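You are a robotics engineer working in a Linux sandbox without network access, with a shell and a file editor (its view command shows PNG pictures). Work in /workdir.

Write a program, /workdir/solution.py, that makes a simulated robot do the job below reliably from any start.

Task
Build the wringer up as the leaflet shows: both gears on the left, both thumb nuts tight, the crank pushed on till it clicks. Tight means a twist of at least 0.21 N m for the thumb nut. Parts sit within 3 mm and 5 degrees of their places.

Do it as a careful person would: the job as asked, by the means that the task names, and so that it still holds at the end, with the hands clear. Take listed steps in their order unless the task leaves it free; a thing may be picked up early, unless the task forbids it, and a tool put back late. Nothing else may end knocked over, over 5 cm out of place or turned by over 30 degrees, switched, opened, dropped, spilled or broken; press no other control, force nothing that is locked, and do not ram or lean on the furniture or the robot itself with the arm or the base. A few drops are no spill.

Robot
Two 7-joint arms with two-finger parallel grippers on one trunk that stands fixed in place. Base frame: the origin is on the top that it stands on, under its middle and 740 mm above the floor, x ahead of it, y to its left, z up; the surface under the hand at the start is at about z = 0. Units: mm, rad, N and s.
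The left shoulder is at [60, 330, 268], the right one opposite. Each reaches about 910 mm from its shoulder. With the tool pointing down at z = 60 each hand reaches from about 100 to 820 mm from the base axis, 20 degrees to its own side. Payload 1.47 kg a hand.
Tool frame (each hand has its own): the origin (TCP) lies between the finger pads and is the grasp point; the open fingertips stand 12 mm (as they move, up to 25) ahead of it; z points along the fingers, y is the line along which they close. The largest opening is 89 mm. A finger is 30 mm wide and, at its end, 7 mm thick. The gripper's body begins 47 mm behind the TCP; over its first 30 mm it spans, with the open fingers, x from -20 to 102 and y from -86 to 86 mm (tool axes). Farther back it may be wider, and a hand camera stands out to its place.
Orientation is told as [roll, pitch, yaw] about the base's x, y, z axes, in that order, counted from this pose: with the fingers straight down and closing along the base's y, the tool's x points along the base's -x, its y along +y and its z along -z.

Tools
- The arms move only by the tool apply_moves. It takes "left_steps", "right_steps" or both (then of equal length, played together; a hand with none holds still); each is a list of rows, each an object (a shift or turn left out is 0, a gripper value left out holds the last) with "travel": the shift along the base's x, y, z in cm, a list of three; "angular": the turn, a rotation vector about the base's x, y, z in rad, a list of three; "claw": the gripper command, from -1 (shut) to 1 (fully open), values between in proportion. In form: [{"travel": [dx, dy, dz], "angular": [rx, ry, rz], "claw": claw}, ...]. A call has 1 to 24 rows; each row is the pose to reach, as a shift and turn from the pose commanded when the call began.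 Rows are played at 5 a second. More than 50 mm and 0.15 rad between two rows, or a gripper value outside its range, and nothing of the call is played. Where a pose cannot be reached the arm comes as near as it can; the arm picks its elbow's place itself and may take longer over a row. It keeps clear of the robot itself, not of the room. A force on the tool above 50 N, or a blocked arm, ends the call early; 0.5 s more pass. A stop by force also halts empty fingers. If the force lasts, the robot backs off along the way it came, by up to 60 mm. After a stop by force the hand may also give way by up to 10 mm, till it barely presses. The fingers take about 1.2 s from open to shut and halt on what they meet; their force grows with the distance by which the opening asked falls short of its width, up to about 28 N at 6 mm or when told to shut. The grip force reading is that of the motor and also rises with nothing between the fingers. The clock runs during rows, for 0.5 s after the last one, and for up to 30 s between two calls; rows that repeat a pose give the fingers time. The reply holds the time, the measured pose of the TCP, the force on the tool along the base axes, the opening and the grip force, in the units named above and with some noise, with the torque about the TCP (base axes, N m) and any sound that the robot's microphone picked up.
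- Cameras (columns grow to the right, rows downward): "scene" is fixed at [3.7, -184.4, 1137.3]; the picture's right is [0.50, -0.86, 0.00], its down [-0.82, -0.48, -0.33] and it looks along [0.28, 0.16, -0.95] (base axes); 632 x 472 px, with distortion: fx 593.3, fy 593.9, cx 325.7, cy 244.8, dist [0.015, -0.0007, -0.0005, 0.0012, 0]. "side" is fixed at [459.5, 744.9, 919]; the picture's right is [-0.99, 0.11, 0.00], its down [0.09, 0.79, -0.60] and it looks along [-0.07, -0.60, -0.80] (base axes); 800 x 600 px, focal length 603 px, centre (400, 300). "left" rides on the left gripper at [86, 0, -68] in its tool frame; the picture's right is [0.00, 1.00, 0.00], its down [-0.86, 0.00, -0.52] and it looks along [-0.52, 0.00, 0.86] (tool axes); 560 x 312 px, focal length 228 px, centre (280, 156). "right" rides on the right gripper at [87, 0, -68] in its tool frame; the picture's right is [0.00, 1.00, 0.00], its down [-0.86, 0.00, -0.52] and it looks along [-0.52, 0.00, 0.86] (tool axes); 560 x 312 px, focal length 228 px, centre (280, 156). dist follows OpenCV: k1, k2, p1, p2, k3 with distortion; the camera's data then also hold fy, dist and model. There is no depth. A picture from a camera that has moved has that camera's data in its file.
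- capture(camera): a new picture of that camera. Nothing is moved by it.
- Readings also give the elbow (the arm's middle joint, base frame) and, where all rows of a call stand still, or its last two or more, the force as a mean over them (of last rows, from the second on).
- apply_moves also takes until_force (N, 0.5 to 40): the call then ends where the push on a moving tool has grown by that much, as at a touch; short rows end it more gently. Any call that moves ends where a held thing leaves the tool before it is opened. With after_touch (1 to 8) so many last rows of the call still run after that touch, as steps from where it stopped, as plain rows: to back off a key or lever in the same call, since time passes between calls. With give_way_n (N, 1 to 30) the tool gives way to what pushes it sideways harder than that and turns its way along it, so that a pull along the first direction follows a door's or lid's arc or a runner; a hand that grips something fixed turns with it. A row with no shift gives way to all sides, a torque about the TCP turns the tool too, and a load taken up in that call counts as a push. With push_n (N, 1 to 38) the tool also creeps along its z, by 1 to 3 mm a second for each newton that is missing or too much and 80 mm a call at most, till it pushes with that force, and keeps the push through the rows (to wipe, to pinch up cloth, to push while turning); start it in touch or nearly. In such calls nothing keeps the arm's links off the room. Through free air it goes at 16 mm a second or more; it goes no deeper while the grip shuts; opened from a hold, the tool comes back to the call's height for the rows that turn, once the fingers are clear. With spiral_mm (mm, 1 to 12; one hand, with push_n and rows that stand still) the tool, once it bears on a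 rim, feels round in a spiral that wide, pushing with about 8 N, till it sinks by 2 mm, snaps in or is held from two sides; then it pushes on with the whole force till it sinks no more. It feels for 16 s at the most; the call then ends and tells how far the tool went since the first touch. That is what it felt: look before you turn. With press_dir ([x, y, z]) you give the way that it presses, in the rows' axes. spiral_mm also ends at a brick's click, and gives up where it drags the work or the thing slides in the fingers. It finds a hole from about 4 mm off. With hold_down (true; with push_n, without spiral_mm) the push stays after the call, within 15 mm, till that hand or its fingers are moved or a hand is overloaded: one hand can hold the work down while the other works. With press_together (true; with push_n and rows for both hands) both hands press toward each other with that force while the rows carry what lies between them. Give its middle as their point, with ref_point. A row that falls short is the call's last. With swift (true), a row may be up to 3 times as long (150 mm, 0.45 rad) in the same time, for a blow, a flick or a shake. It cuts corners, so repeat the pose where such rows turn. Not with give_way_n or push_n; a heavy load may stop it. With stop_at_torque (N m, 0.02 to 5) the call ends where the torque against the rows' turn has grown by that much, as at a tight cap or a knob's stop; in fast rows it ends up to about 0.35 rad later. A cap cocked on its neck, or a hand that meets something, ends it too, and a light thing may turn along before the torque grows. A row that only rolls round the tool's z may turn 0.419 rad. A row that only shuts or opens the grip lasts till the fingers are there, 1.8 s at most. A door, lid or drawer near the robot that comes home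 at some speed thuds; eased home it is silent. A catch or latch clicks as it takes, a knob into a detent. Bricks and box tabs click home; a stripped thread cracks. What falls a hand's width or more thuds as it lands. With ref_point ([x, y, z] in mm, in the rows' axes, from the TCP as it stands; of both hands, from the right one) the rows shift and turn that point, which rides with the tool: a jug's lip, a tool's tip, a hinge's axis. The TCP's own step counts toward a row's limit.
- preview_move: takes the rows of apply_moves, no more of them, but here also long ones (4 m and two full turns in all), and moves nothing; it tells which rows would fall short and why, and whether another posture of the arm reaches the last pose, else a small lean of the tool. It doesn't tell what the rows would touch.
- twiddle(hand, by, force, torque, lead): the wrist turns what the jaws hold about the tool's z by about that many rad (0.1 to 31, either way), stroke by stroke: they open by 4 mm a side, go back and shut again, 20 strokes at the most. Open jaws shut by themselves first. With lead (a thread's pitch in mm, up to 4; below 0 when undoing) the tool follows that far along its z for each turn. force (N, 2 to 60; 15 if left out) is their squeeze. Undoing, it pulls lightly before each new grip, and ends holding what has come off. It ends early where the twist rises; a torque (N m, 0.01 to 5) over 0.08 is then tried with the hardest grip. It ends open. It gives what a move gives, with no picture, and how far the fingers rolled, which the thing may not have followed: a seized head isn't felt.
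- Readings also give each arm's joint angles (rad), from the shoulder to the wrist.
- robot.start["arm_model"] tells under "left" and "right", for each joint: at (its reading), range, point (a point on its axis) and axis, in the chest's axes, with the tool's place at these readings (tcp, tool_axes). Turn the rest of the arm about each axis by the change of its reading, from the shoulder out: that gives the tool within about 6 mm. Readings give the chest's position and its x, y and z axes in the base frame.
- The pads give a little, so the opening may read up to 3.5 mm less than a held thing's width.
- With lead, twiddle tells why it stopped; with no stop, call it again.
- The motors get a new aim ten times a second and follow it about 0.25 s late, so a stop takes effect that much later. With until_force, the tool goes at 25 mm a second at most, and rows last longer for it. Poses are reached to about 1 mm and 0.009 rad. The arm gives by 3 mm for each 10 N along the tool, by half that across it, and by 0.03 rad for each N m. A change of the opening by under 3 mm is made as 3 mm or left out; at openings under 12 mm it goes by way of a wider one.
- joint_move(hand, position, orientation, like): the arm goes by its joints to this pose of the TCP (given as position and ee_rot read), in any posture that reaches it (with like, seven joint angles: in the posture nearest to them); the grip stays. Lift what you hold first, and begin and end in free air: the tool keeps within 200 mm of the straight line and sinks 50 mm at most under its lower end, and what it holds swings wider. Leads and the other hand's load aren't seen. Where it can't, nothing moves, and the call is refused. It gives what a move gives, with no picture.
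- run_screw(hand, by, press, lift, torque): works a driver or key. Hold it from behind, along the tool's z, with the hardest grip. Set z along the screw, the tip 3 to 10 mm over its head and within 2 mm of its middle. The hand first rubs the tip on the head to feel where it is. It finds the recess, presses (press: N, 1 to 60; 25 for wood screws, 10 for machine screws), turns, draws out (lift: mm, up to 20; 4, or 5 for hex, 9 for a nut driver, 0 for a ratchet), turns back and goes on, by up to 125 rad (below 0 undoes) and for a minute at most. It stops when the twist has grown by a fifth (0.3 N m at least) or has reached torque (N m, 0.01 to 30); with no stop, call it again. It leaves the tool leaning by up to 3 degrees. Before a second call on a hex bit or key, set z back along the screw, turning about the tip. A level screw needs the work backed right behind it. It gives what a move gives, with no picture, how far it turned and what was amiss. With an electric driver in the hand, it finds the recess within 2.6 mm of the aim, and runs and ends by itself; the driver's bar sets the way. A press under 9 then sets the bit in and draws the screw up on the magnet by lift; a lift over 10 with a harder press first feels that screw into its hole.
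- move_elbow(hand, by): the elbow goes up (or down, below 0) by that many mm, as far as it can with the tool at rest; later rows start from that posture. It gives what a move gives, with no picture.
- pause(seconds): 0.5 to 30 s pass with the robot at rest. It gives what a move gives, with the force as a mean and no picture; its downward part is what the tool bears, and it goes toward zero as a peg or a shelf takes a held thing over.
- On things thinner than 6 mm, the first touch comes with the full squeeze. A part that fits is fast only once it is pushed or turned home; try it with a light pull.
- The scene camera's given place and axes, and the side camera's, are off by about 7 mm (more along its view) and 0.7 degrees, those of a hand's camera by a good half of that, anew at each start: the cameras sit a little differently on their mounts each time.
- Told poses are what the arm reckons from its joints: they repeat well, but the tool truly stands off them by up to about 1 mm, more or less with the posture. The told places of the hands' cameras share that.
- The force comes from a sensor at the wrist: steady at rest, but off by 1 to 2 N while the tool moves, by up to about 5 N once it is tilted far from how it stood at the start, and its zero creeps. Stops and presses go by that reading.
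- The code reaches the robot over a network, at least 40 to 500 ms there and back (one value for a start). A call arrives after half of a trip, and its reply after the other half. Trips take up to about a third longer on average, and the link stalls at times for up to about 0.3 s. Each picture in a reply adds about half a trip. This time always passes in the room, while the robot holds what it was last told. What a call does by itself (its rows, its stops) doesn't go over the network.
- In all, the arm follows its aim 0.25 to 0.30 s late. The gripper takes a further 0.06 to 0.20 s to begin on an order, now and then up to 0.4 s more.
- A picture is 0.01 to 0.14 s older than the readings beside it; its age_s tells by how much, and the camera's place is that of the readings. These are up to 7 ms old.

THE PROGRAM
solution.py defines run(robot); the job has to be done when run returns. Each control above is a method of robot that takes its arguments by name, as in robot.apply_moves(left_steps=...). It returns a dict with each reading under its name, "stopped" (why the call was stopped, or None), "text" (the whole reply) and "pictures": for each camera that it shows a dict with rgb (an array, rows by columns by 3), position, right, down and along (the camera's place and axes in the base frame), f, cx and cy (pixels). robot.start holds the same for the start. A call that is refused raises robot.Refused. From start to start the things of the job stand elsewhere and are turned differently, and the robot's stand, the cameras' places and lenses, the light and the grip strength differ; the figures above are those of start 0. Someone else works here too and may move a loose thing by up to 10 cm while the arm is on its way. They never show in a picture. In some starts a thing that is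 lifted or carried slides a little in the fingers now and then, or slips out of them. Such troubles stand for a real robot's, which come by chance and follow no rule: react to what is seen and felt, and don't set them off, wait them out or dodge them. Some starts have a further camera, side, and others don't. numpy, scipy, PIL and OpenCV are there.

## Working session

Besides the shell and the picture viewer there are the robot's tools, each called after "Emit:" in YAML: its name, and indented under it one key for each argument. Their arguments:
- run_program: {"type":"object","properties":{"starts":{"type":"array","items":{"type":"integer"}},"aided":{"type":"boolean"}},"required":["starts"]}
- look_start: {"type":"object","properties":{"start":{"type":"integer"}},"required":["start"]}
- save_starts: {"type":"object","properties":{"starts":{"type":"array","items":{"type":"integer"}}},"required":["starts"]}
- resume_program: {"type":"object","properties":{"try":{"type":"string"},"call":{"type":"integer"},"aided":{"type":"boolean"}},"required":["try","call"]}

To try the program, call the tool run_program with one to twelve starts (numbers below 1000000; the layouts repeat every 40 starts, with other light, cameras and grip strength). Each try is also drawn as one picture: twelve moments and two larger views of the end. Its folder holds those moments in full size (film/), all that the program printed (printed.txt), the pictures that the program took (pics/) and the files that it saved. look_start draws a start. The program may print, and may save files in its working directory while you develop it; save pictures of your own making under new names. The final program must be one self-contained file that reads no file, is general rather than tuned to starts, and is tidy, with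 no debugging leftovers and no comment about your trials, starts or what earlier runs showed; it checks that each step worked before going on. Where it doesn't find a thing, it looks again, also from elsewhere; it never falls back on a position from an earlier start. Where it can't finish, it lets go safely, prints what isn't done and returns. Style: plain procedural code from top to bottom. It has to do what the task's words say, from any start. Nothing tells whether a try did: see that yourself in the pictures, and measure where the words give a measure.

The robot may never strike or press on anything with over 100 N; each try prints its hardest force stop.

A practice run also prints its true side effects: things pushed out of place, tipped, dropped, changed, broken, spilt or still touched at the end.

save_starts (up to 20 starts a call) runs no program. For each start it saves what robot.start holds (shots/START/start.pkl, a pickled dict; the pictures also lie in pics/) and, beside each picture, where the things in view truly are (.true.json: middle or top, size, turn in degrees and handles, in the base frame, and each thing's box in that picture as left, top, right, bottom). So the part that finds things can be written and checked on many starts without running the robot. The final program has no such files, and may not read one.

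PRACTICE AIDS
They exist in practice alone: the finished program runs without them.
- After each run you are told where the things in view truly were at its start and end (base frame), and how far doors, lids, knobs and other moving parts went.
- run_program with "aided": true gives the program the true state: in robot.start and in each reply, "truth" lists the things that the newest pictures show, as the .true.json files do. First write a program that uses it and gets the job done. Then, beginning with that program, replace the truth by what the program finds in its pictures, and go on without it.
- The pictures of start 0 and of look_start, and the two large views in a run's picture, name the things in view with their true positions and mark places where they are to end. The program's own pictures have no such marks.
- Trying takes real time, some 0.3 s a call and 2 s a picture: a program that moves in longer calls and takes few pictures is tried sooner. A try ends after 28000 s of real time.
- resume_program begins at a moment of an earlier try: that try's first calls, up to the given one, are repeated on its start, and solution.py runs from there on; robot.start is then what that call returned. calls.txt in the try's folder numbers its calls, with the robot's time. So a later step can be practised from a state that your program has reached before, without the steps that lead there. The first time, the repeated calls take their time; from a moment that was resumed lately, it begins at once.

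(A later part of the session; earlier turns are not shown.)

```bash
cd /workdir; cat src/50_hold.py
```

```text
# ---------------------------------------------------------------- taking and putting down

# The tool's lean in degrees, how far the fingertips' lower corner then stands behind what they pinch, and a price.
LEANS = ((0, 15.5, 0), (20, 8.6, 0), (35, 3.4, 0), (50, -1.7, 0), (65, -6.9, 0),
         (12, 22, 1.5), (27, 15, 1.5), (42, 6, 1.5), (52, 3, 1.5), (62, 0.5, 1.5))


def way_down(tool):
    """The poses by which the tool comes down to a grasp."""
    way = unit(Z - tool[:3, 2])
    return [pose(way / way[2] * height + 15 * Z) @ tool for height in (70, 25, 0)] + [tool]


def leaning(plan):
    return 0.04 * np.degrees(np.arccos(min(-plan.path[-1][2, 2], 1)))


def reaches(hand, hold, part, lies):
    """The plans that bring the open hand round a part, for each of the poses in which it might lie."""
    things, plans = obstacles(part) + world.racks + world.unknown, []
    for lie in lies:
        for spare, gap, price in ((16, 5, 0), (11, 1.5, 1), (8, 0, 3)):
            path, rows = way_down(lie @ hold.pose), hand_balls(hold.width + spare)
            if hand_fits(path, rows, things, gap):
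                plan = posture(hand, path, rows, things, gap)
                if plan:
                    plans.append(Record(**vars(plan) | {"cost": plan.cost + price + leaning(plan) / 2}, hold=hold,
                                        opening=hold.width + spare, lie=lie))
                    break
    return plans


def fittings(hand, hold, step):
    """The plans that bring a part, so held, to its place in the wringer."""
    plans = []
    for twin in step.kind.twins:
        path = [tool_at(step, twin, invert(hold.pose), stop) for stop in step.stops]
        plan = posture(hand, path, hand_balls(hold.width + 7), obstacles() + world.unknown, 0,
                       spare=1.2 if step.kind is NUT else 0)
        if plan:
            plans.append(Record(**vars(plan) | {"cost": plan.cost + leaning(plan)}, twin=twin))
    return plans


def tool_at(step, twin, grip, stop):
    """Where the tool is when the part in it is so many mm short of its release."""
    return world.frame.pose @ pose(step.way * stop) @ step.release @ twin @ invert(grip)


def best_pair(firsts, seconds):
    """The cost of the two plans that go best together, and those plans; or None."""
    pairs = [(first.cost + second.cost + 0.25 * np.abs(first.track[0] - second.track[0]).max(), first, second)
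             for first in firsts for second in seconds]
    return min(pairs, key=lambda pair: pair[0], default=None)


def plan_transfer(part, lie, offers):
    """The best way to take a part that lies so and to fit it with the same grip, or None."""
    if lie[:3, :3] @ part.kind.ready @ -Z < 0.96:
        return None
    lies = [lie @ twin for twin in part.kind.twins]
    pairs = [best_pair(reaches(hand, hold, part, lies), plans) for hand, hold, plans in offers]
    return min(filter(None, pairs), key=lambda pair: pair[0], default=None)


def is_handy(pair, offers):
    """Whether such a way is not much more awkward than the fitting itself has to be."""
    return pair is not None and pair[0] < min(plan.cost for *_, plans in offers for plan in plans) + 7


def go_in(plan):
    """Moves to the start of a plan whose path leads in among things, and notes the way out."""
    go(plan)
    world.way_out[plan.hand] = plan.path


def come_out(hand):
    """Leaves by the way that the hand came in."""
    path, world.way_out[hand] = world.way_out[hand], None
    if path:
        way = unit(path[0][:3, 3] - path[-1][:3, 3])
        left = (path[0][:3, 3] - tool_of(hand)[:3, 3]) @ way
        if left > 30:
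            glide(hand, pose(18 * unit(path[-2][:3, 3] - path[-1][:3, 3])) @ world.commanded[hand], 8, guard=25)
        if left > 3:
            glide(hand, pose(way * ((path[0][:3, 3] - tool_of(hand)[:3, 3]) @ way)) @ world.commanded[hand], 14)


def come_down(part, plan):
    """Brings the open fingers round a part, looking twice on the way; gives the tool pose that was aimed at."""
    hand, expected = plan.hand, part.pose
    examine(snap(hand), part, (8, 5, 3, 2))
    if part.support > 0.45 and apart(part.pose, expected) < 8:
        plan.lie, expected = part.pose @ invert(expected) @ plan.lie, part.pose
        path = way_down(plan.lie @ plan.hold.pose)
        if glide(hand, path[1], 10, guard=7):
            examine(snap(hand), part, (4, 3, 2))
            if part.support > 0.3 and apart(part.pose, expected) < 4:
                part.pose = expected
                if all(glide(hand, stop, 10, guard=7) for stop in path[2:]):
                    return path[-1]
                if apart(tool_of(hand), path[-1]) < 3:
                    glide(hand, shift(z=0.7) @ tool_of(hand))
                    return path[-1]
    part.pose = expected
    if "out of reach" in world.reading["text"]:
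        world.misses.append(plan)
        raise Setback(f"the {hand} hand does not reach the {part.kind.name}")
    part.sure = False
    raise Setback(f"the {part.kind.name} does not lie as it was seen")


def shut_on(part, hand, width):
    """Shuts a hand on a part of this width; tells whether it is held."""
    set_opening(hand, 0)
    if not width - 4.5 < opening_of(hand) < width + 3:
        return False
    world.load[hand], part.hand, part.width = part, hand, opening_of(hand)
    return True


def pick_up(part, plan):
    hand = plan.hand
    set_opening(hand, plan.opening)
    go_in(plan)
    tool = come_down(part, plan)
    if not shut_on(part, hand, plan.hold.width):
        part.sure = False
        world.misses.append(plan)
        set_opening(hand, plan.opening)
        raise Setback(f"the {part.kind.name} was not caught")
    part.taken = part.grip = shift(z=(tool - tool_of(hand))[:3, 3] @ tool[:3, 2]) @ invert(plan.hold.pose)
    part.home = plan
    come_out(hand)


def put_down(part, plan):
    hand = part.hand
    go_in(plan)
    path = way_down(plan.lie @ invert(part.grip))
    if glide(hand, path[2], 10, guard=6):
        glide(hand, shift(z=-3) @ path[-1], 3, guard=3)
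    if not world.reading["stopped"] and apart(tool_of(hand), path[-1]) > 6:
        world.misses.append(plan)
        raise Setback(f"the {hand} hand does not reach down with the {part.kind.name}")
    let_go(part, sure=False)
    set_opening(hand, plan.opening)
    come_out(hand)
    look_closely(middle(part), [part.kind])


def loose_holds(kind, lie, resting):
    """Ways to take a part that lies so, only to put it down resting so.

    Where the fingertips come down on the table first, a small part is let go that little way above it.
    """
    lying = Record(shape=kind.shape, pose=lie)
    for (lean, behind, price), way, twin, (centre, closing, width) in itertools.product(
            LEANS, BOTH, kind.twins[:6] if kind.turns == 0 else [np.eye(4)], kind.pinches):
        centre, closing = carry(lie @ twin, np.array(centre)), (lie @ twin)[:3, :3] @ closing
        if abs(closing[2]) < (0.6 if is_large(kind) else 0.3) and (lean or way > 0):
            level, angle = unit(closing * [1, 1, 0]), np.radians(lean)
            back = np.cross(level, Z) * way
            along = -np.cos(angle) * Z - np.sin(angle) * back
            corner = centre * [1, 1, 0] + back * behind + Z * max(centre[2] - 10, 2)
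            tips = corner - 15.5 * (np.cos(angle) * back - np.sin(angle) * Z)
            for side in BOTH if kind.turns or (tips - centre) @ along > 0 else ():
                tool = grasp(tips, side * level, along, width).pose
                lifts = [lift for lift in ((0,) if is_large(kind) else (0, 3, 5, 7, 9, 11))
                         if hand_fits([shift(z=lift) @ resting @ invert(lie) @ tool], hand_balls(width + 8), [], 0)]
                if lifts and hand_fits([tool], hand_balls(width + 11), [lying], -0.5):
                    yield Record(pose=invert(lie) @ tool, width=width, lift=lifts[0],
                                 price=price + lifts[0] / 2 + np.linalg.norm(centre - middle(lying)) / 40)


def free_lies(part, resting):
    """Poses on the open table, near the part and the frame, for a part that rests so."""
    inner = cv2.erode(np.uint8(world.table), np.ones((41, 41), np.uint8), borderValue=0) > 0
    spots = map_cells(0)[::14, ::14][inner[::14, ::14]]
    things, rows = obstacles(part) + world.racks + world.unknown, balls(part.shape)
    spots = spots[(room(spots + 30 * Z, 0, things, 45) > 0) & (spots[:, 0] > 150) & (from_columns(spots) > 190)]
    order = np.linalg.norm(spots - middle(part), axis=1) + np.linalg.norm(spots - middle(world.frame), axis=1)
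    for spot, angle in itertools.product(spots[np.argsort(order)[:40]], range(0, 360, 45)):
        lie = pose(spot) @ turn(Z, angle) @ resting
        if room(carry(shift(z=0.6) @ lie, rows[:, :3]), rows[:, 3], things, 25).min() > 0:
            yield lie


def takes(part, holds, lie):
    """Plans to take a part that lies so, by these holds and either hand."""
    return (plan for hold in holds for hand in HANDS for plan in reaches(hand, hold, part, [lie]))


def plan_put(part, resting, serves):
    """The plans to take a part by the easiest hold and to put it down, resting so, where that serves; or None."""
    picks = sorted(takes(part, loose_holds(part.kind, part.pose, resting), part.pose),
                   key=lambda pick: pick.cost + pick.hold.price)[:12]
    lies, useless = list(free_lies(part, resting)) if picks else [], set()
    for pick, index in itertools.product(picks, range(len(lies))):
        puts = [] if index in useless else reaches(pick.hand, pick.hold, part, [shift(z=pick.hold.lift) @ lies[index]])
        if puts and puts[0].cost < pick.cost + 8:
            if serves(lies[index]):
                return pick, puts[0]
            useless.add(index)
    return None


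def plan_relay(part, offers):
    """The plans to put a part down ready for fitting, or else so that it can be turned so next; or None."""
    kind, lying, ready = part.kind, -part.pose[2, :3], rested(part.kind, part.kind.ready)
    upright = lying @ kind.ready > 0.8
    resting = rested(kind, lying) if upright else ready
    plans = plan_put(part, resting,
                     lambda lie: is_handy(plan_transfer(part, lie @ invert(resting) @ ready, offers), offers))
    for down in sorted(kind.rests, key=lambda down: -down @ lying):
        onward = [] if plans or down @ kind.ready > 0.8 else list(loose_holds(kind, rested(kind, down), ready))
        if onward:
            plans = plan_put(part, rested(kind, down), lambda lie: len(list(takes(part, onward, lie))) > len(onward) / 3)
    if plans or upright:
        return plans
    return plan_put(part, rested(kind, lying), lambda lie: apart(lie, part.pose) > 80)


def relay(part, offers):
    """Moves or turns a part that is not handy to fit from where it lies; tells whether there was a way."""
    plans = plan_relay(part, offers)
    if plans:
        pick_up(part, plans[0])
        put_down(part, plans[1])
    return plans is not None
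```

```bash
cd /workdir; cat src/60_fit.py src/70_run.py; echo ------; cat dev.py; echo -----; cat drop.py
```

```text
# ---------------------------------------------------------------- fitting parts to the wringer

GRIP_LEEWAY = leeway((3, 0.5, 3), (0.7, 5, 0.7))
WATCHES = [*itertools.product((165, 220, 300, 420), (12, 30, 50)), (240, 72), (300, 72), (420, 72)]
END_PLAY = 2.5
SLIPS = [shift(), shift(z=5), shift(x=5), shift(x=-5), turn(Y, 9), turn(Y, -9)]
SEARCH = [(0, 0), (0, 0), (1.5, 0), (-1.5, 0), (0.7, 1.3), (-0.7, -1.3), (-0.7, 1.3), (0.7, -1.3), (3.2, 0), (-3.2, 0)]


def near_frame(without):
    return [part for part in world.parts if part.fitted and part is not without] + [world.leaflet]


def fit_to_frame(views, part, guess, spread, reaches, pivot=None):
    """Fits a part from a guess on, with the frame as the measure of where the cameras are."""
    guessed = Record(shape=part.shape, pose=guess, hand=part.hand)
    return fit(views, guessed, spread, reaches, pivot, [world.frame], near_frame(part), (0.7, 0.1), (0.3, 0.03))


def measure_grip(part, hands):
    """Measures how the part sits in the fingers, as seen against the frame.

    Between the pads it can only have slid and turned; of a stubby part, the pictures tell little about the turn.
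    """
    views, tool, slid = snap(*hands), tool_of(part.hand), part.grip @ invert(part.taken)
    stubby = np.max(part.shape.high - part.shape.low) < 40
    turned = turn(Y, np.degrees(np.arctan2(slid[0, 2], slid[2, 2])) * (0.5 if stubby else 1))
    loose = GRIP_LEEWAY * np.repeat([1, 0.2 if stubby else 1], 3)

    def attempt(slip, spread, reaches):
        guess = tool @ slip @ shift(slid[0, 3], 0, slid[2, 3]) @ turned @ part.taken
        return fit_to_frame(views, part, guess, spread, reaches, tool)

    best = attempt(shift(), loose * [0.3, 1, 0.3, 1, 0.3, 1], (3, 3, 2))
    for slip in SLIPS[:1 if best.support > 0.8 else 4 if stubby else 6]:
        slipped = attempt(slip, loose, (7, 4, 3, 2))
        if slipped.support > max(best.support + 0.05, 0.45):
            best = slipped
    part.pose, part.grip, part.support = best.pose, invert(tool) @ best.pose, best.support


def information(view, part, pivot):
    edges = visible_edges(view, part, [world.frame, *near_frame(part)])
    rows = twist_rows(edges, pivot)
    return rows.T * (edges.weight * edges.contour * np.where(edges.tint == STEEL, 0.3, 1)) @ rows


def post_watcher(part, plan):
    """Brings the other hand's camera to where it adds most to what the holding hand's camera sees."""
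    hand = part.hand
    company = claimed(hand, np.vstack([plan.track, joints_of(hand)]), hand_balls(part.width + 20, part))
    levers = np.array([np.hstack([np.eye(3), np.cross(corner, np.eye(3))])
                       for corner in carry(part.grip, corners(part.shape))])
    held = {stop: Record(shape=part.shape, pose=plan.path[stop] @ part.grip) for stop in (0, 2)}
    plans = aims(OTHER[hand], middle(held[2]), WATCHES, company)
    costs = 0.1 * np.array([effort(watch) for watch in plans])
    for stop, weight in ((0, 0.15), (2, 0.5)):
        tool, holding = plan.path[stop], (hand, plan.track[stop])
        known = np.diag(GRIP_LEEWAY ** -2) + 0.3 * information(outlook(hand, holding), held[stop], tool)
        for index, watch in enumerate(plans):
            view = outlook(watch.hand, holding, (watch.hand, watch.track[0]))
            doubt = np.linalg.inv(known + information(view, held[stop], tool))
            costs[index] += weight * np.log(np.einsum("nij,jk,nik->", levers, doubt, levers))
    return go_to_any([plans[index] for index in np.argsort(costs)]) + [hand]


def line_up(part, step, twin, hands, stop, within):
    """Measures and corrects till the part stands in line at a stop, within so many mm."""
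    for _ in range(3):
        measure_grip(part, hands)
        if part.support < 0.25 and is_large(part.kind):
            raise Setback(f"the {step.name} is not seen in the fingers")
        if not hand_fits([tool_at(step, twin, part.grip, 0)], hand_balls(part.width), obstacles(), -4):
            raise Setback(f"the {step.name} has slid too far in the fingers")
        target = tool_at(step, twin, part.grip, stop)
        glide(part.hand, target, 4, guard=8)
        if farthest(part.shape, target @ part.grip, part.pose) < within:
            return


def draw_back(part, step, twin, stop):
    """Takes a held part straight back to a stop."""
    way = world.frame.pose[:3, :3] @ step.way
    left = (tool_at(step, twin, part.grip, stop) - tool_of(part.hand))[:3, 3] @ way
    glide(part.hand, pose(way * left) @ world.commanded[part.hand], 8, guard=25)


def approach(part, step, twin, hands):
    """Takes a held part from clear of the frame to just before its entry."""
    for _ in range(3):
        line_up(part, step, twin, hands, step.stops[0], 8)
        if glide(part.hand, tool_at(step, twin, part.grip, step.stops[2]), 10, guard=8):
            return
        draw_back(part, step, twin, step.stops[0])
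    raise Setback(f"the {step.name} touched before its entry")


def insert(part, step, twin, hands):
    """Takes a held part from before its entry to its release, under a force guard."""
    hand, axes = part.hand, world.frame.pose[:3, :3]
    way = axes @ step.way
    for along, across in SEARCH:
        line_up(part, step, twin, hands, step.stops[2], 2.5)
        offset = tool_of(hand)[:3, :2] @ [along, across]
        offset = pose(offset - offset @ way * way)
        if along or across:
            glide(hand, offset @ tool_at(step, twin, part.grip, step.stops[2]), 4, guard=8)
        glide(hand, offset @ tool_at(step, twin, part.grip, -0.3 * step.push), 5, guard=step.push or 8)
        if (tool_of(hand) - tool_at(step, twin, part.grip, 0))[:3, 3] @ way < 2.5:
            if step.aside:
                glide(hand, pose(axes @ X * step.aside) @ world.commanded[hand], 1)
            return
        draw_back(part, step, twin, step.stops[2])
    raise Setback(f"the {step.name} did not go in")


def clicked():
    return "snap" in world.sounds or "click" in world.sounds


def shove(hand, travel, guard):
    """Pushes against a thing, and then eases off where the hand stands."""
    target = pose(travel) @ world.commanded[hand]
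    glide(hand, target, 1.5, guard=guard)
    if not world.reading["stopped"]:
        world.commanded[hand] = target
        glide(hand, tool_of(hand))
    world.commanded[hand] = tool_of(hand)


def press_hub(part, way, guard):
    """Lets go of the crank, presses on its hub with the shut fingertips and takes hold of it again."""
    hand, width, held = part.hand, part.width, world.commanded[part.hand]
    let_go(part, sure=True)
    set_opening(hand, width + 12)
    glide(hand, pose(40 * way) @ held, 10, guard=10)
    set_opening(hand, 0)
    edge = min(carry(held, np.array([(15.5, 0, fingertip(0)), (-15.5, 0, fingertip(0))])), key=lambda end: end @ way)
    touching = pose(carry(part.pose, -23 * Y) - edge) @ held
    glide(hand, pose(8 * way) @ touching, 6, guard=10)
    shove(hand, -32 * way, guard)
    glide(hand, pose(40 * way) @ held, 10)
    set_opening(hand, width + 12)
    glide(hand, held, 6, guard=8)
    if not shut_on(part, hand, width):
        part.sure = False
        raise Setback("the crank came off again")


def push_on(part, step, hands):
    """Pushes the crank on till it clicks."""
    way = world.frame.pose[:3, :3] @ step.way
    shove(part.hand, -24 * way, 30)
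    for guard in (38, None, None):
        if not clicked():
            measure_grip(part, hands)
            press_hub(part, way, guard)
    if not clicked():
        raise Setback("the crank did not click")


def crank_offset(part, seat, hands):
    """How far the crank is seen to stand inward of its seat, and by how many degrees it has swung."""
    views, spread = snap(*hands), leeway((0.7, 3, 0.7), (0.5, 6, 0.5))
    results = [fit_to_frame(views, part, seat @ turn(Y, swing), spread, (7, 4, 3, 2), seat)
               for swing in range(-42, 43, 14)]
    travel, spin = difference(np.eye(4), invert(seat) @ max(results, key=lambda result: result.support).pose)
    return np.clip(travel[1], -END_PLAY, END_PLAY), np.degrees(spin[1])


def hang_crank(part, step, hand, hands):
    """Turns the crank to and fro, which sets the pressure blocks upright, till it hangs straight amid its play."""
    seat = world.frame.pose @ step.seat
    held, inward, swing = invert(seat) @ world.commanded[hand], END_PLAY, 0
    for _ in range(4):
        glide(hand, seat @ held, 6, guard=8)
        set_opening(hand, 0)
        held = shift(y=-inward) @ held
        for angle in (-26, -swing):
            glide(hand, seat @ turn(Y, angle) @ held, 1, guard=20)
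        set_opening(hand, part.width + 12)
        glide(hand, seat @ shift(y=-70) @ held, 10, guard=15)
        inward, swing = crank_offset(part, seat, hands)
        if abs(inward) < 1.3 and abs(swing) < 2:
            return


def tighten(hand):
    """Runs a nut down its stud; tells whether it took the torque. One that binds at once is backed off first."""
    top = tool_of(hand)[2, 3]
    for index, torque in enumerate((0.3, 0.3, 0.3, 0.3, 0.3, 0.26, 0.26, 0.23)):
        stopped = act("twiddle", hand=hand, by=20.0, lead=1.25, torque=torque)["stopped"] or ""
        if "twist" in stopped and index:
            return True
        if "twist" in stopped:
            act("twiddle", hand=hand, by=-3.0, lead=-1.25)
        if "nothing" in stopped or top - tool_of(hand)[2, 3] > 17:
            break
    return False


def inspect(part, step, hands):
    """Raises a setback if a part that was let go is seen off its seat, or is missed there and found elsewhere."""
    views, seat = snap(*hands), world.frame.pose @ step.seat
    for looks_left in (2, 1, 0):
        results = [fit_to_frame(views, part, pose(step.way * lift) @ seat, leeway(2, 3), (4, 3, 2))
                   for lift in (0, 5, 10)]
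        best = max(results, key=lambda result: result.support + 0.08 * (result is results[0]))
        part.pose, part.support, part.seen = seat, best.support, best.pose
        if best.support > 0.4 and farthest(part.shape, best.pose, seat) < (9 if part.kind is CRANK else 4.5):
            return
        if looks_left:
            views += view_from(plan_look(middle(part), 240, 5, [view.camera for view in views]))
    part.fitted, part.sure = False, best.support > 0.55
    if part.sure:
        part.pose = best.pose
    else:
        with contextlib.suppress(Setback):
            find_again(part)
    if part.sure:
        raise Setback(f"the {step.name} is not in its place")
    part.fitted = part.sure = True


def fetch(step):
    """Takes up a part for a step, so that it can be fitted; gives it and the plan for fitting it."""
    spares = [part for part in world.parts if part.kind is step.kind and not part.fitted]
    offers = [(hand, hold, plans) for hand in HANDS for hold in step.kind.grasps
              if (plans := fittings(hand, hold, step))]
    for relays_left in (3, 2, 1, 0) if offers else ():
        if not any(part.sure for part in spares):
            find_again(spares[0])
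        found = [part for part in spares if part.sure]
        choices = [(*pair, part) for part in found if (pair := plan_transfer(part, part.pose, offers))]
        best = min(choices, key=lambda choice: choice[0], default=None)
        if relays_left and not is_handy(best, offers) and any(relay(part, offers) for part in found):
            continue
        if best is None:
            break
        _, pick, plan, part = best
        pick_up(part, pick)
        return part, plan
    for part in spares:
        part.sure = False
    raise Setback(f"no way was found to bring the {step.name} to its place")


def do_step(step):
    part, plan = fetch(step)
    hand, width = part.hand, part.width
    go_in(plan)
    hands = post_watcher(part, plan)
    approach(part, step, plan.twin, hands)
    world.sounds = ""
    insert(part, step, plan.twin, hands)
    if step.kind is CRANK:
        push_on(part, step, hands)
    let_go(part, sure=True)
    part.fitted = True
    if step.kind is CRANK:
        hang_crank(part, step, hand, hands)
    tight = step.kind is not NUT or tighten(hand)
    set_opening(hand, width + 8)
    come_out(hand)
    inspect(part, step, hands)
    if not tight:
        print(f"The {step.name} did not take its torque.")




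# ---------------------------------------------------------------- the job

def free_hands():
    """Draws the hands back and puts what they hold where it was taken from."""
    for hand in HANDS * 2:
        with contextlib.suppress(Setback):
            come_out(hand)
            if world.load[hand]:
                put_down(world.load[hand], world.load[hand].home)


def complete(step):
    for _ in range(10):
        try:
            return do_step(step)
        except Setback as trouble:
            print(f"{step.name}: {trouble}")
            free_hands()
            if any(world.load.values()):
                break
    raise Setback(f"the {step.name} could not be fitted")


def retire(hand):
    """Sets down what a hand still holds, below where it is, and parks the arm."""
    with contextlib.suppress(Setback):
        part = world.load[hand]
        if part:
            above = world.commanded[hand]
            glide(hand, shift(z=-above[2, 3]) @ above, 10, guard=4)
            let_go(part, sure=False)
            set_opening(hand, part.width + 10)
            glide(hand, above, 10, guard=15)
    with contextlib.suppress(Setback):
        park(hand)


def run(robot):
    wake_up(robot)
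    steps = list(STEPS)
    try:
        map_table()
        while steps:
            complete(steps[0])
            steps.pop(0)
    except Setback as trouble:
        print(f"Giving up: {trouble}. Not done: {', '.join(step.name for step in steps)}.")
    for hand in HANDS:
        retire(hand)
------


# ======== development only
import pickle, time, traceback, base64, zlib, io, sys
RESUME = None
_log = open('log.txt', 'w'); _shots = []; _n = [0]
np.set_printoptions(suppress=True, precision=1, linewidth=200)
def say(*a):
    _log.write(f"[{_n[0]} {world.reading['time']:.0f}] " + ' '.join(str(x) for x in a) + '\n'); _log.flush()
def rv(m): return np.r_[m[:3, 3], np.degrees(Rotation.from_matrix(m[:3, :3]).as_rotvec())]
class Spy:
    def __init__(s, r): s.r, s.start, s.Refused = r, r.start, r.Refused
    def __getattr__(s, name):
        def call(**k):
            try: r = getattr(s.r, name)(**k)
            except s.r.Refused as e:
                say('REFUSED', name, k.get('hand'), str(e)[:300])
                if name == 'joint_move':
                    h = k['hand']; g = pose(k['position'], Rotation.from_euler('xyz', k['orientation']).as_matrix() @ FINGERS_DOWN); tr, sp = difference(tool_of(h), g)
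                    say('   from', joints_of(h).round(2).tolist(), 'to', np.round(k['like'], 2).tolist(), 'other', joints_of(OTHER[h]).round(2).tolist(), rv(g))
                    try: say('   preview', s.r.preview_move(**{h + '_steps': [{'travel': (tr / 10).tolist(), 'angular': sp.tolist()}]})['text'][:600].replace('\n', ' / ')); _n[0] += 1
                    except s.r.Refused as e2: say('   preview refused', str(e2)[:200])
                raise
            _n[0] += 1
            if name == 'capture':
                h = k['camera']; _shots.append((_n[0], h, {**r['pictures'][h], 'rgb': cv2.imencode('.png', r['pictures'][h]['rgb'])[1]}, {a: b for a, b in world.reading.items() if a not in ('pictures', 'text')}, r.get('truth')))
            else:
                extra = [l for l in r['text'].split('\n') if not l.startswith(('time:', 'left_', 'right_', 'chest', 'left joints allow', 'right joints allow'))]
                if r['stopped'] or extra:
                    h = k.get('hand') or ('left' if 'left_steps' in k else 'right')
                    say('  ', name, h, r[h + '_position'], r[h + '_ft_force'], r[h + '_gripper_width'], '|', ' / '.join(extra)[:400] or r['stopped'])
            return r
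        return call
class _P(pickle.Pickler):
    def persistent_id(s, o):
        for i, k in enumerate(KINDS + [FRAME]):
            if o is k: return ('k', i)
            if o is k.shape: return ('s', i)
class _U(pickle.Unpickler):
    def persistent_load(s, p): k = (KINDS + [FRAME])[p[1]]; return k if p[0] == 'k' else k.shape
def _state():
    f = io.BytesIO(); _P(f).dump({k: v for k, v in vars(world).items() if k not in ('robot', 'reading')}); return zlib.compress(f.getvalue())
def _restore(b): vars(world).update(_U(io.BytesIO(zlib.decompress(b))).load())
_marks = []
def _err(p):
    c = [t for s in _shots[-2:] if s[0] >= _n[0] - 1 for t in s[4] or [] if t['name'].startswith(p.kind.name)]
    if not c: return ''
    m = middle(p); t = min(c, key=lambda t: np.linalg.norm(t['centre'] - m))
    return f"ERR {m - t['centre']} yaw {t['yaw']} tilt {t.get('tilt')}"
def _wrap(name, after, before=None):
    f = globals()[name]
    def g(*a, **k):
        t = time.process_time(); m = before(*a, **k) if before else None
        if name in ('measure_grip', 'inspect', 'pick_up', 'look_closely', 'find_again'): _marks.append((name, _n[0], _state()))
        r = f(*a, **k); x = after(r, m, *a, **k)
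        if x is not None: say(name, x, f'cpu {time.process_time() - t:.1f}')
        return r
    globals()[name] = g
def _step_start(step):
    say('=====', step.name); open(f'ck_{STEPS.index(step):02d}_{_n[0]}.bin', 'wb').write(_state())
_wrap('do_step', lambda r, m, s: 'ok', _step_start)
_wrap('identify', lambda r, m, v, p, k: f'{len(v)} views at {p[:2]}: {r.kind.name} {r.support:.2f} {middle(r)} up {r.pose[2, :3]}')
_wrap('calibrate', lambda r, m, v: f"{rv(world.frame.pose)} {rv(world.mounts['left'])} {rv(world.mounts['right'])}")
_wrap('pick_up', lambda r, m, p, plan: f'{p.kind.name} {plan.hand} sup {p.support:.2f} moved {(p.pose - m)[:3, 3]} width {p.width} cost {plan.cost:.1f} lean {np.degrees(np.arccos(-plan.path[0][2, 2])):.0f}', lambda p, plan: p.pose)
_wrap('put_down', lambda r, m, p, plan: f'{p.kind.name} at {plan.path[-1][:3, 3]}')
_wrap('measure_grip', lambda r, m, p, h: f'{len(h)} sup {p.support:.2f} change {rv(invert(m) @ p.grip)} at {rv(invert(world.frame.pose) @ p.pose)} {_err(p)}', lambda p, h: p.grip)
_wrap('post_watcher', lambda r, m, p, plan: f'{r} cam {(outlook(r[0]).camera[:3, 3] - middle(p)).round()}')
_wrap('inspect', lambda r, m, p, s, h: f'{rv(invert(p.pose) @ p.seen)} sup {p.support:.2f} {_err(p)}')
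_wrap('insert', lambda r, m, p, s, *a: f'at {rv(invert(world.frame.pose) @ tool_of(p.hand) @ p.grip)} F {world.reading[p.hand + "_ft_force"]}')
_wrap('plan_relay', lambda r, m, *a: r is not None)
_wrap('route', lambda r, m, *a: 'none' if r is None else None)
_wrap('examine', lambda r, m, v, p, *a: f'{p.support:.2f} {(p.pose - m)[:3, 3]}' if a and a[0] == (4, 3, 2) else None, lambda v, p, *a: p.pose)
_wrap('find_again', lambda r, m, p: p.kind.name)
_print = print
def print(*a): say('PRINT', *a); _print(*a)
_run = run
def run(robot):
    global wake_up, map_table
    t = time.time(); world.reading = robot.start
    if RESUME:
        def wake_up(r):
            _restore(base64.b64decode(RESUME[2])); world.robot = r; _n[0] = RESUME[1]; del STEPS[:RESUME[0]]
            world.reading = r.pause(seconds=0.5); world.commanded = {h: tool_of(h) for h in HANDS}
            for p in world.parts: p.shape = p.kind.shape
            for a in world.arms.values(): a.limits[:, 4] = -WRIST_ROLL, WRIST_ROLL
            world.parking = {h: plan_parking(h) for h in HANDS}
        def map_table(): pass
    try: _run(Spy(robot))
    except BaseException: say(traceback.format_exc()); _print(traceback.format_exc()[-600:])
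    say('END real', round(time.time() - t), 'cpu', round(time.process_time()))
    pickle.dump((_shots, _marks), open('shots.pkl', 'wb'))
_wrap('tighten', lambda r, m, h: r)
def _tilts(tag):
    snap(*HANDS)
    th = {(t['name'], tuple(t['centre'])): t for s in _shots[-2:] for t in s[4] or []}
    f = np.round(world.frame.pose[:3, 3], -1)
    say('TILTS', tag, [(n.split()[-2 if 'roller' in n or 'crank' in n else -1][:6], (np.array(c) - f).astype(int).tolist(), t.get('tilt')) for (n, c), t in sorted(th.items()) if n.startswith(('pressure', 'driven', 'top roller', 'crank'))])
_wrap('crank_offset', lambda r, m, *a: np.round(r, 1))
def _final():
    for k in range(2):
        target = carry(world.frame.pose, np.array([0, (110, -110)[k], 148.]))
        h = HANDS[k]; plans = [p for reach in (150, 190) for dip in (5, 15, 30) for roll in (0, 180) for hd in (0, 15, -15) if (p := aim(h, camera_pose(target, reach, (-90, 90)[k] + hd, dip, roll)))]
        view_from(plans); _tilts('end ' + h); park(h)
_retire = retire
def retire(hand):
    _retire(hand)
    if hand == 'right' and world.parts and all(p.fitted and p.sure for p in world.parts): _final()
-----


# ======== deliberate drops (development only)
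_dropped, _nofit, _now = set(), [False], [None]
_rng = np.random.default_rng(int(''.join(c for c in __import__('os').getcwd().split('start')[-1] if c.isdigit()) or 0))
_pick = pick_up
def pick_up(part, plan):
    _pick(part, plan)
    if _now[0] in _dropped: return
    _dropped.add(_now[0]); hand = plan.hand; rows = hand_balls(part.width + 14, part); things = obstacles() + world.unknown
    for attempt in range(30):
        tilt = _rng.choice([0, 0, 30, -30, 55, -55]) if not is_large(part.kind) else _rng.choice([0, 0, 0, 8, -8])
        here = world.commanded[hand]; top = shift(z=_rng.uniform(10, 70)) @ here @ turn(Y, tilt)
        way = turn(Z, _rng.uniform(-60, 60))[:3, :3] @ unit((middle(world.frame) - here[:3, 3]) * [1, 1, 0]); pace = _rng.choice([0, 10, 20, 35])
        path = [top] + [pose(way * pace * k) @ top for k in (2, 4, 6)]; j = joints_of(hand)[None]; ok = True
        for t in [blend(here, top, .5)] + path:
            j, good = solve(world.arms[hand], t, j, 10); ok = ok and good[0] and slack(hand, j, rows, things, 12, other_arm(hand))[0] > 0
        if ok: break
    else: top, pace, tilt = here, 0, 0
    glide(hand, top); claw = 2 * min(part.width + 14, 89) / 89 - 1; let_go(part, sure=False)
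    r = act('apply_moves', **{hand + '_steps': [{'travel': (way * pace * k / 10).tolist(), **({'claw': claw} if k > 1 else {})} for k in range(1, 7)]})
    act('pause', seconds=1); world.commanded[hand] = tool_of(hand); part.pose = world.commanded[hand] @ part.grip
    say('DROP', part.kind.name, f'tilt {tilt} pace {pace} from', middle(part))
    raise Setback('dropped on purpose')
_do = do_step
def do_step(step):
    _now[0] = step.name
    if not _nofit[0]: return _do(step)
    _step_start(step); part, plan = fetch(step); put_down(part, part.home); part.fitted = True
_complete = complete
def complete(step):
    global _fails
    _fails = 0
    try: _complete(step)
    except Setback as e:
        say('FAILED', step.name, e); _nofit[0] = True
        if any(world.load.values()): raise
        sp = [p for p in world.parts if p.kind is step.kind and not p.fitted]; p = min(sp, key=lambda p: p.sure); p.fitted = True; p.sure = False
_find = find_again
def find_again(part):
    global _fails
    if _fails > 0: raise Setback('not found again')
    try: _find(part)
    except Setback: _fails += 1; raise
_shove, _shoves = shove, [0]
def shove(hand, travel, guard):
    _shoves[0] += 1
    _shove(hand, travel, 6 if _shoves[0] == 1 else guard); say('shove', guard, world.reading[hand + '_ft_force'], tool_of(hand)[:3, 3])
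_wrap('claim', lambda r, m, f: 'TRUTH ' + str([(t['centre'], t['yaw'], t.get('tilt')) for t in {tuple(t['centre']): t for s in _shots[-2:] for t in s[4] or []}.values() if t['name'].startswith(f.kind.name) and np.linalg.norm(t['centre'] - middle(f)) < 40]) if _now[0] else None)
```

```bash
cd /workdir; cat rp.py; echo ------; cat t_fail.py; echo -----; cat t_drop.py; echo ----; cat t_plan.py; echo ----; cat lib.py ed.py lg.sh fv.py; ls runs
```

```text
# offline replay of a dev run
from lib import *
import zlib,io,__main__
class _U(pickle.Unpickler):
    def persistent_load(s, p): k = (KINDS + [FRAME])[p[1]]; return k if p[0] == 'k' else k.shape
def rv(m): return np.r_[m[:3, 3], np.degrees(Rotation.from_matrix(m[:3, :3]).as_rotvec())]
def restore(b): vars(world).update(_U(io.BytesIO(zlib.decompress(b))).load())
def load(run):
    shots,marks=pickle.load(open(f'/workdir/runs/{run}/shots.pkl','rb'))
    return shots,marks
def pic(sh): return {**sh[2],'rgb':cv2.imdecode(sh[2]['rgb'],1)}
def view_of(sh):
    world.reading=sh[3]; v=make_view(sh[1],pic(sh)); v.rgb=pic(sh)['rgb']; v.truth=sh[4]; v.n=sh[0]; return v
def at(shots,marks,name,n):
    "restore the last mark of that name at or before call n; give the first group of views after it"
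    m=[m for m in marks if m[0]==name and m[1]<=n][-1]; restore(m[2])
    g=[s for s in shots if s[0]>m[1]]; vs=[g[0]]+[s for s in g[1:2] if s[0]==g[0][0]+1]
    return [view_of(s) for s in vs]
def overlay(v,things,k=3,others=(),box=None,dots=True):
    im=cv2.resize(v.rgb[...,::-1],None,fx=k,fy=k,interpolation=cv2.INTER_CUBIC); allp=[]
    for i,t in enumerate(things):
        e=visible_edges(v,t,[o for o in (*things,*others) if o is not t])
        if i==0: allp=e.pixels
        if dots:
          for p,c in zip(e.pixels,e.contour):
            cv2.circle(im,tuple(np.round((p+.5)*k*4-2).astype(int)),4,[(255,0,255) if c else (255,255,0),(0,255,255)][min(i,1)],-1,shift=2)
    if box and len(allp):
        c=(allp.min(0)+allp.max(0))/2*k; x0=int(np.clip(c[0]-box[0]/2,0,im.shape[1]-box[0])); y0=int(np.clip(c[1]-box[1]/2,0,im.shape[0]-box[1])); im=im[y0:y0+box[1],x0:x0+box[0]]
    elif box: im=cv2.resize(im,box)
    return im
def mosaic(ims,cols,name='v/a.png',k=1):
    ims=[cv2.resize(i,None,fx=k,fy=k,interpolation=cv2.INTER_AREA if k<1 else cv2.INTER_CUBIC) if k!=1 else i for i in ims]
    while len(ims)%cols: ims.append(0*ims[0])
    cv2.imwrite(name,np.vstack([np.hstack(ims[i:i+cols]) for i in range(0,len(ims),cols)]))
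def held(): return next(p for p in world.load.values() if p)
def tr(v,name): return [(t['centre'],t['yaw'],t.get('tilt')) for t in v.truth or [] if t['name']==name]
------
from rp import *
import lib
from t_plan import dry,deg
CASES={'roller':('017_start43',605,4),'spring':('017_start43',1640,8),'nut':('017_start43',2729,11),'fork':('017_start46',366,2),'board':('017_start46',1306,13),'driven':('017_start46',497,3),'crank':('017_start43',3327,14),'nutb':('017_start45',1044,11)}
def case(name):
    run,n,si=CASES[name]; shots,marks=load(run); st=STEPS[si]
    m=[m for m in marks if m[1]>=n][0]; restore(m[2]); world.reading=[s for s in shots if s[0]<=n][-1][3]
    if name in('roller','fork','board','driven','crank','nutb'):
        m=[m for m in marks if m[1]<n and m[0]=='find_again'][-1]; restore(m[2])
    p=min([p for p in world.parts if p.kind is st.kind and not p.fitted],key=lambda p:p.sure); p.sure=True
    return st,p
if __name__=='__main__':
  for name in sys.argv[1:]:
    st,p=case(name); k=p.kind; print('##',name,middle(p),rv(p.pose),'racks',[r.pose[:3,3].round().tolist() for r in world.racks])
    offers=[(h,hold,pl) for h in HANDS for hold in k.grasps if (pl:=fittings(h,hold,st))]
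    lying=-p.pose[2,:3]
    for resting in (rested(k,k.ready),rested(k,lying)):
        holds=list(loose_holds(k,p.pose,resting)); things=obstacles(p)+world.racks+world.unknown
        fits=[h for h in holds if hand_fits(way_down(p.pose@h.pose),hand_balls(h.width+8),things,0)]
        tk=list(takes(p,holds,p.pose)); print('  holds',len(holds),'fit',len(fits),'takes',len(tk),'lies',len(list(free_lies(p,resting))))
    print('  ',dry(st,[p])[1])
-----
from t_plan import *
EXTRA={'drip pan':[Z],'top bar':[X],'feed board':[X]}
def dropped(p,rng):
    k=p.kind; m=middle(p); goal=middle(world.frame)
    rests=list(k.rests if k is not BOARD else k.rests[:1])
    for _ in range(200):
        sh=rng.choice([0,0,rng.uniform(0,.3),rng.uniform(0,1)]); c=m+(goal-m)*sh+rng.normal(size=3)*rng.choice([25,60,100])
        i=rng.integers(len(rests)); lie=shift(*c[:2])@turn(Z,rng.uniform(0,360) if not is_large(k) or k is CRANK else heading_of(p.pose)+rng.normal()*40)@rested(k,rests[i])
        b=balls(k.shape); pts=carry(shift(z=.6)@lie,b[:,:3])
        bases=[Record(shape=solid([rod(2,0,0,72,0,200,DARK)]),pose=shift(60,y)) for y in (330,-330)]
        if c[0]<690 and c[0]>0 and c[1]>world.frame.pose[1,3]-480 and c[1]<world.frame.pose[1,3]+540 and room(pts,b[:,3],obstacles(p)+world.racks+bases).min()>0: return lie,i
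    return None,None
if __name__=='__main__':
  rng=np.random.default_rng(int(sys.argv[1])); 
  for s in map(int,sys.argv[2:]):
    try: scene(s)
    except StopIteration: continue
    for j,st in enumerate(STEPS):
        spares=[p for p in world.parts if p.kind is st.kind and not p.fitted and p.sure]
        if not spares: continue
        p=spares[0]; lie,i=dropped(p,rng)
        if lie is not None:
            p.pose=lie; m=middle(p); t=time.time(); b=balls(p.shape); g=room(carry(lie,b[:,:3])+[0,0,0],b[:,3]*0,[],0).min()
            near=min(np.min(distance(o.shape,carry(invert(o.pose),carry(lie,b[:,:3])))-b[:,3]) for o in obstacles(p)+world.racks)
            _,o=dry(st,[p]); print(s,j,p.kind.name.split()[-1],'rest',i,m[:2].round(),f'near {near:.0f} col {from_columns(m):.0f}',o,flush=True)
            if 'FAIL' in o: pickle.dump((s,j,lie),open(f'v/fail_{s}_{j}_{sys.argv[1]}.pkl','wb'))
        p.fitted=True; p.pose=world.frame.pose@st.seat
----
from t_ortho import *
def scene(s):
    st=start(s); wake_up(Record(start=st)); th=truth(s)
    for f in glob.glob(f'runs/008_start{s}/data.pkl'): th=pickle.load(open(f,'rb'))[2]
    lf=next(t for t in th if t['name']=='leaflet'); dr=next(t for t in th if t['name']=='driven roller')
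    x,y=round(dr['centre'][0]+90,-1),round(dr['centre'][1]-311,-1)
    world.frame=Record(shape=FRAME.shape,pose=shift(x,y)); world.leaflet=Record(shape=LEAFLET_STAND,pose=true_pose(lf))
    world.fixtures+=[world.frame,world.leaflet]; world.unknown=[Record(shape=solid([box(220,1200,y+q*WORK_SPAN,y+q*2000,0,270,DARK) for q in (1,)]),pose=np.eye(4))]
    c=map_cells(0); world.table=(c[...,0]<700)&(c[...,1]>y-490)
    world.parts=[new_part(k) for k in KINDS for _ in range(k.count)]
    for t in th:
        if t['name'] in NAMES:
            p=true_pose(t)
            if t['name']=='feed board' and t.get('tilt',0)>15: p=pose(t['centre'])@turn(Y,-t['tilt'])@shift(z=-4)
            claim(new_part(NAMES[t['name']],p))
def deg(pl): return f'{np.degrees(np.arccos(min(-pl.path[0][2,2],1))):.0f}'
def dry(st,spares):
    "the planning of fetch without the robot"
    offers=[(h,hold,pl) for h in HANDS for hold in st.kind.grasps if (pl:=fittings(h,hold,st))]
    if not offers: return spares[0],f'NOOFFER({st.name})'
    o=''; t1=time.time()
    for left in (3,2,1,0):
        ch=[(*pr,p) for p in spares if (pr:=plan_transfer(p,p.pose,offers))]; best=min(ch,key=lambda c:c[0],default=None)
        if left and not is_handy(best,offers):
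            pr,p=next(((pr,p) for p in spares if (pr:=plan_relay(p,offers))),(None,None))
            if pr:
                o+=f'R{pr[0].hand[0]}[{pr[0].cost:.1f} g{min(column_gap(np.array(pr[0].path)).min(),99):.0f}]{deg(pr[0])}/{deg(pr[1])}>'; o+=f'h{pr[0].hold.lift}' if pr[0].hold.lift else ''; p.pose=shift(z=-pr[0].hold.lift)@pr[1].lie; continue
        if best is None: return spares[0],o+f'FAIL({st.name})'
        g=column_gap(np.array(best[1].path)).min()
        return best[3],o+f'{best[1].hand[0]}{best[0]:.1f}'+(f'(g{g:.0f})' if g<18 else '')+(f':{time.time()-t1:.0f}s' if time.time()-t1>8 else '')
if __name__=='__main__':
  for s in map(int,sys.argv[1:]):
    try: scene(s)
    except StopIteration: continue
    out=[]; t0=time.time()
    for st in STEPS:
        spares=[p for p in world.parts if p.kind is st.kind and not p.fitted and p.sure]
        if not spares: out.append('?'); continue
        p,o=dry(st,spares); out.append(o)
        p.fitted=True; p.pose=world.frame.pose@st.seat
    print(s,world.frame.pose[:2,3],' '.join(out),round(time.time()-t0),flush=True)
----
# loads the source modules into one namespace for offline work
import glob,pickle,json,sys,os,time
import numpy as np
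np.set_printoptions(suppress=True,precision=2,linewidth=200)
for _f in sorted(glob.glob('/workdir/src/[0-9]*.py')): exec(compile(open(_f).read(),_f,'exec'))
NAMES={k.name:k for k in KINDS}; NAMES['crank handle']=CRANK
def truth(s):
    th={}
    for f in glob.glob(f'/workdir/shots/{s}/pics/*.true.json'):
        for t in json.load(open(f))['things']: th[(t['name'],tuple(t['centre']))]=t
    return list(th.values())
def start(s): return pickle.load(open(f'/workdir/shots/{s}/start.pkl','rb'))
def true_pose(t):
    n=t['name']; c=np.array(t['centre']); a=t['yaw']
    if n=='leaflet': return pose([*c[:2],0])@turn(Z,a+90)@shift(-96.5)
    k=NAMES[n]
    if k in(DRIVEN,TOP): return pose(c)@turn(Z,a+180)@shift(0,4.5 if k is DRIVEN else -4)
    if k is CRANK: return pose(c)@turn(Z,a)@shift(-35,35)@turn(Y,-90)
    return pose([*c[:2],t['foot_top_z'][0]])@turn(Z,a+90)
def sub(p,*pairs):
    p=p if '.' in p else next(__import__('glob').iglob(f'/workdir/src/{p}*.py')); s=open(p).read()
    for a,b in zip(pairs[::2],pairs[1::2]):
        assert s.count(a)==1,(p,s.count(a),a[:70]); s=s.replace(a,b)
    open(p,'w').write(s)
def cut(p,start,end,new):
    "replace from the text start up to (not including) the text end"
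    p=p if '.' in p else next(__import__('glob').iglob(f'/workdir/src/{p}*.py')); s=open(p).read()
    assert s.count(start)==1,(p,s.count(start),start); i=s.index(start); j=len(s) if end is None else s.index(end,i+1)
    open(p,'w').write(s[:i]+new+s[j:])
#!/bin/bash
# lg.sh run [from-pattern] [width]
sed -n "/${2:-=====}/,\$p" /workdir/runs/$1/log.txt | sed -e 's/ cpu [0-9.]*$//' -e 's/  */ /g' -e 's/\[ /[/g' -e 's/: the force on the tool changed by as much as was asked.*/ GUARD/' -e 's/stopped in row \([0-9]*\) ([a-z]* hand)/row \1/' -e 's/measure_grip/mg/' -e 's/apply_moves/am/' | grep -v 'do_step ok' | cut -c1-${3:-200}
from rp import *
# fv.py run:call ... -> pictures with the map's parts, from the shot at or before that call
ims=[]
cache={}
for a in sys.argv[1:]:
    run,n=a.split(':'); n=int(n)
    if run not in cache: cache={run:load('017_start'+run if len(run)<4 else run)}
    shots,marks=cache[run]; sh=[s for s in shots if s[0]<=n][-1]; m=[m for m in marks if m[1]>=sh[0]]; restore((m[0] if m else marks[-1])[2])
    v=view_of(sh); im=cv2.resize(v.rgb[...,::-1],None,fx=1.4,fy=1.4,interpolation=cv2.INTER_CUBIC); cv2.putText(im,a,(5,20),0,.7,(0,0,255),2); ims.append(im)
mosaic(ims,2)
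003_start0
004_start0
005_start27
006_start0
007_start9
008_start10
008_start12
008_start27
008_start3
009_start0
009_start8
010_start0
010_start8
011_start0
012_start0
012_start10
012_start12
012_start8
013_start0
013_start10
013_start27
013_start34
013_start38
013_start8
014_start13
014_start20
014_start27
014_start30
014_start35
014_start9
015_start0
015_start16
015_start27
015_start30
015_start34
015_start8
016_start34
017_start40
017_start43
017_start45
017_start46
017_start50
017_start53
018_start41
018_start42
018_start44
018_start47
018_start48
018_start49
019_start43
```

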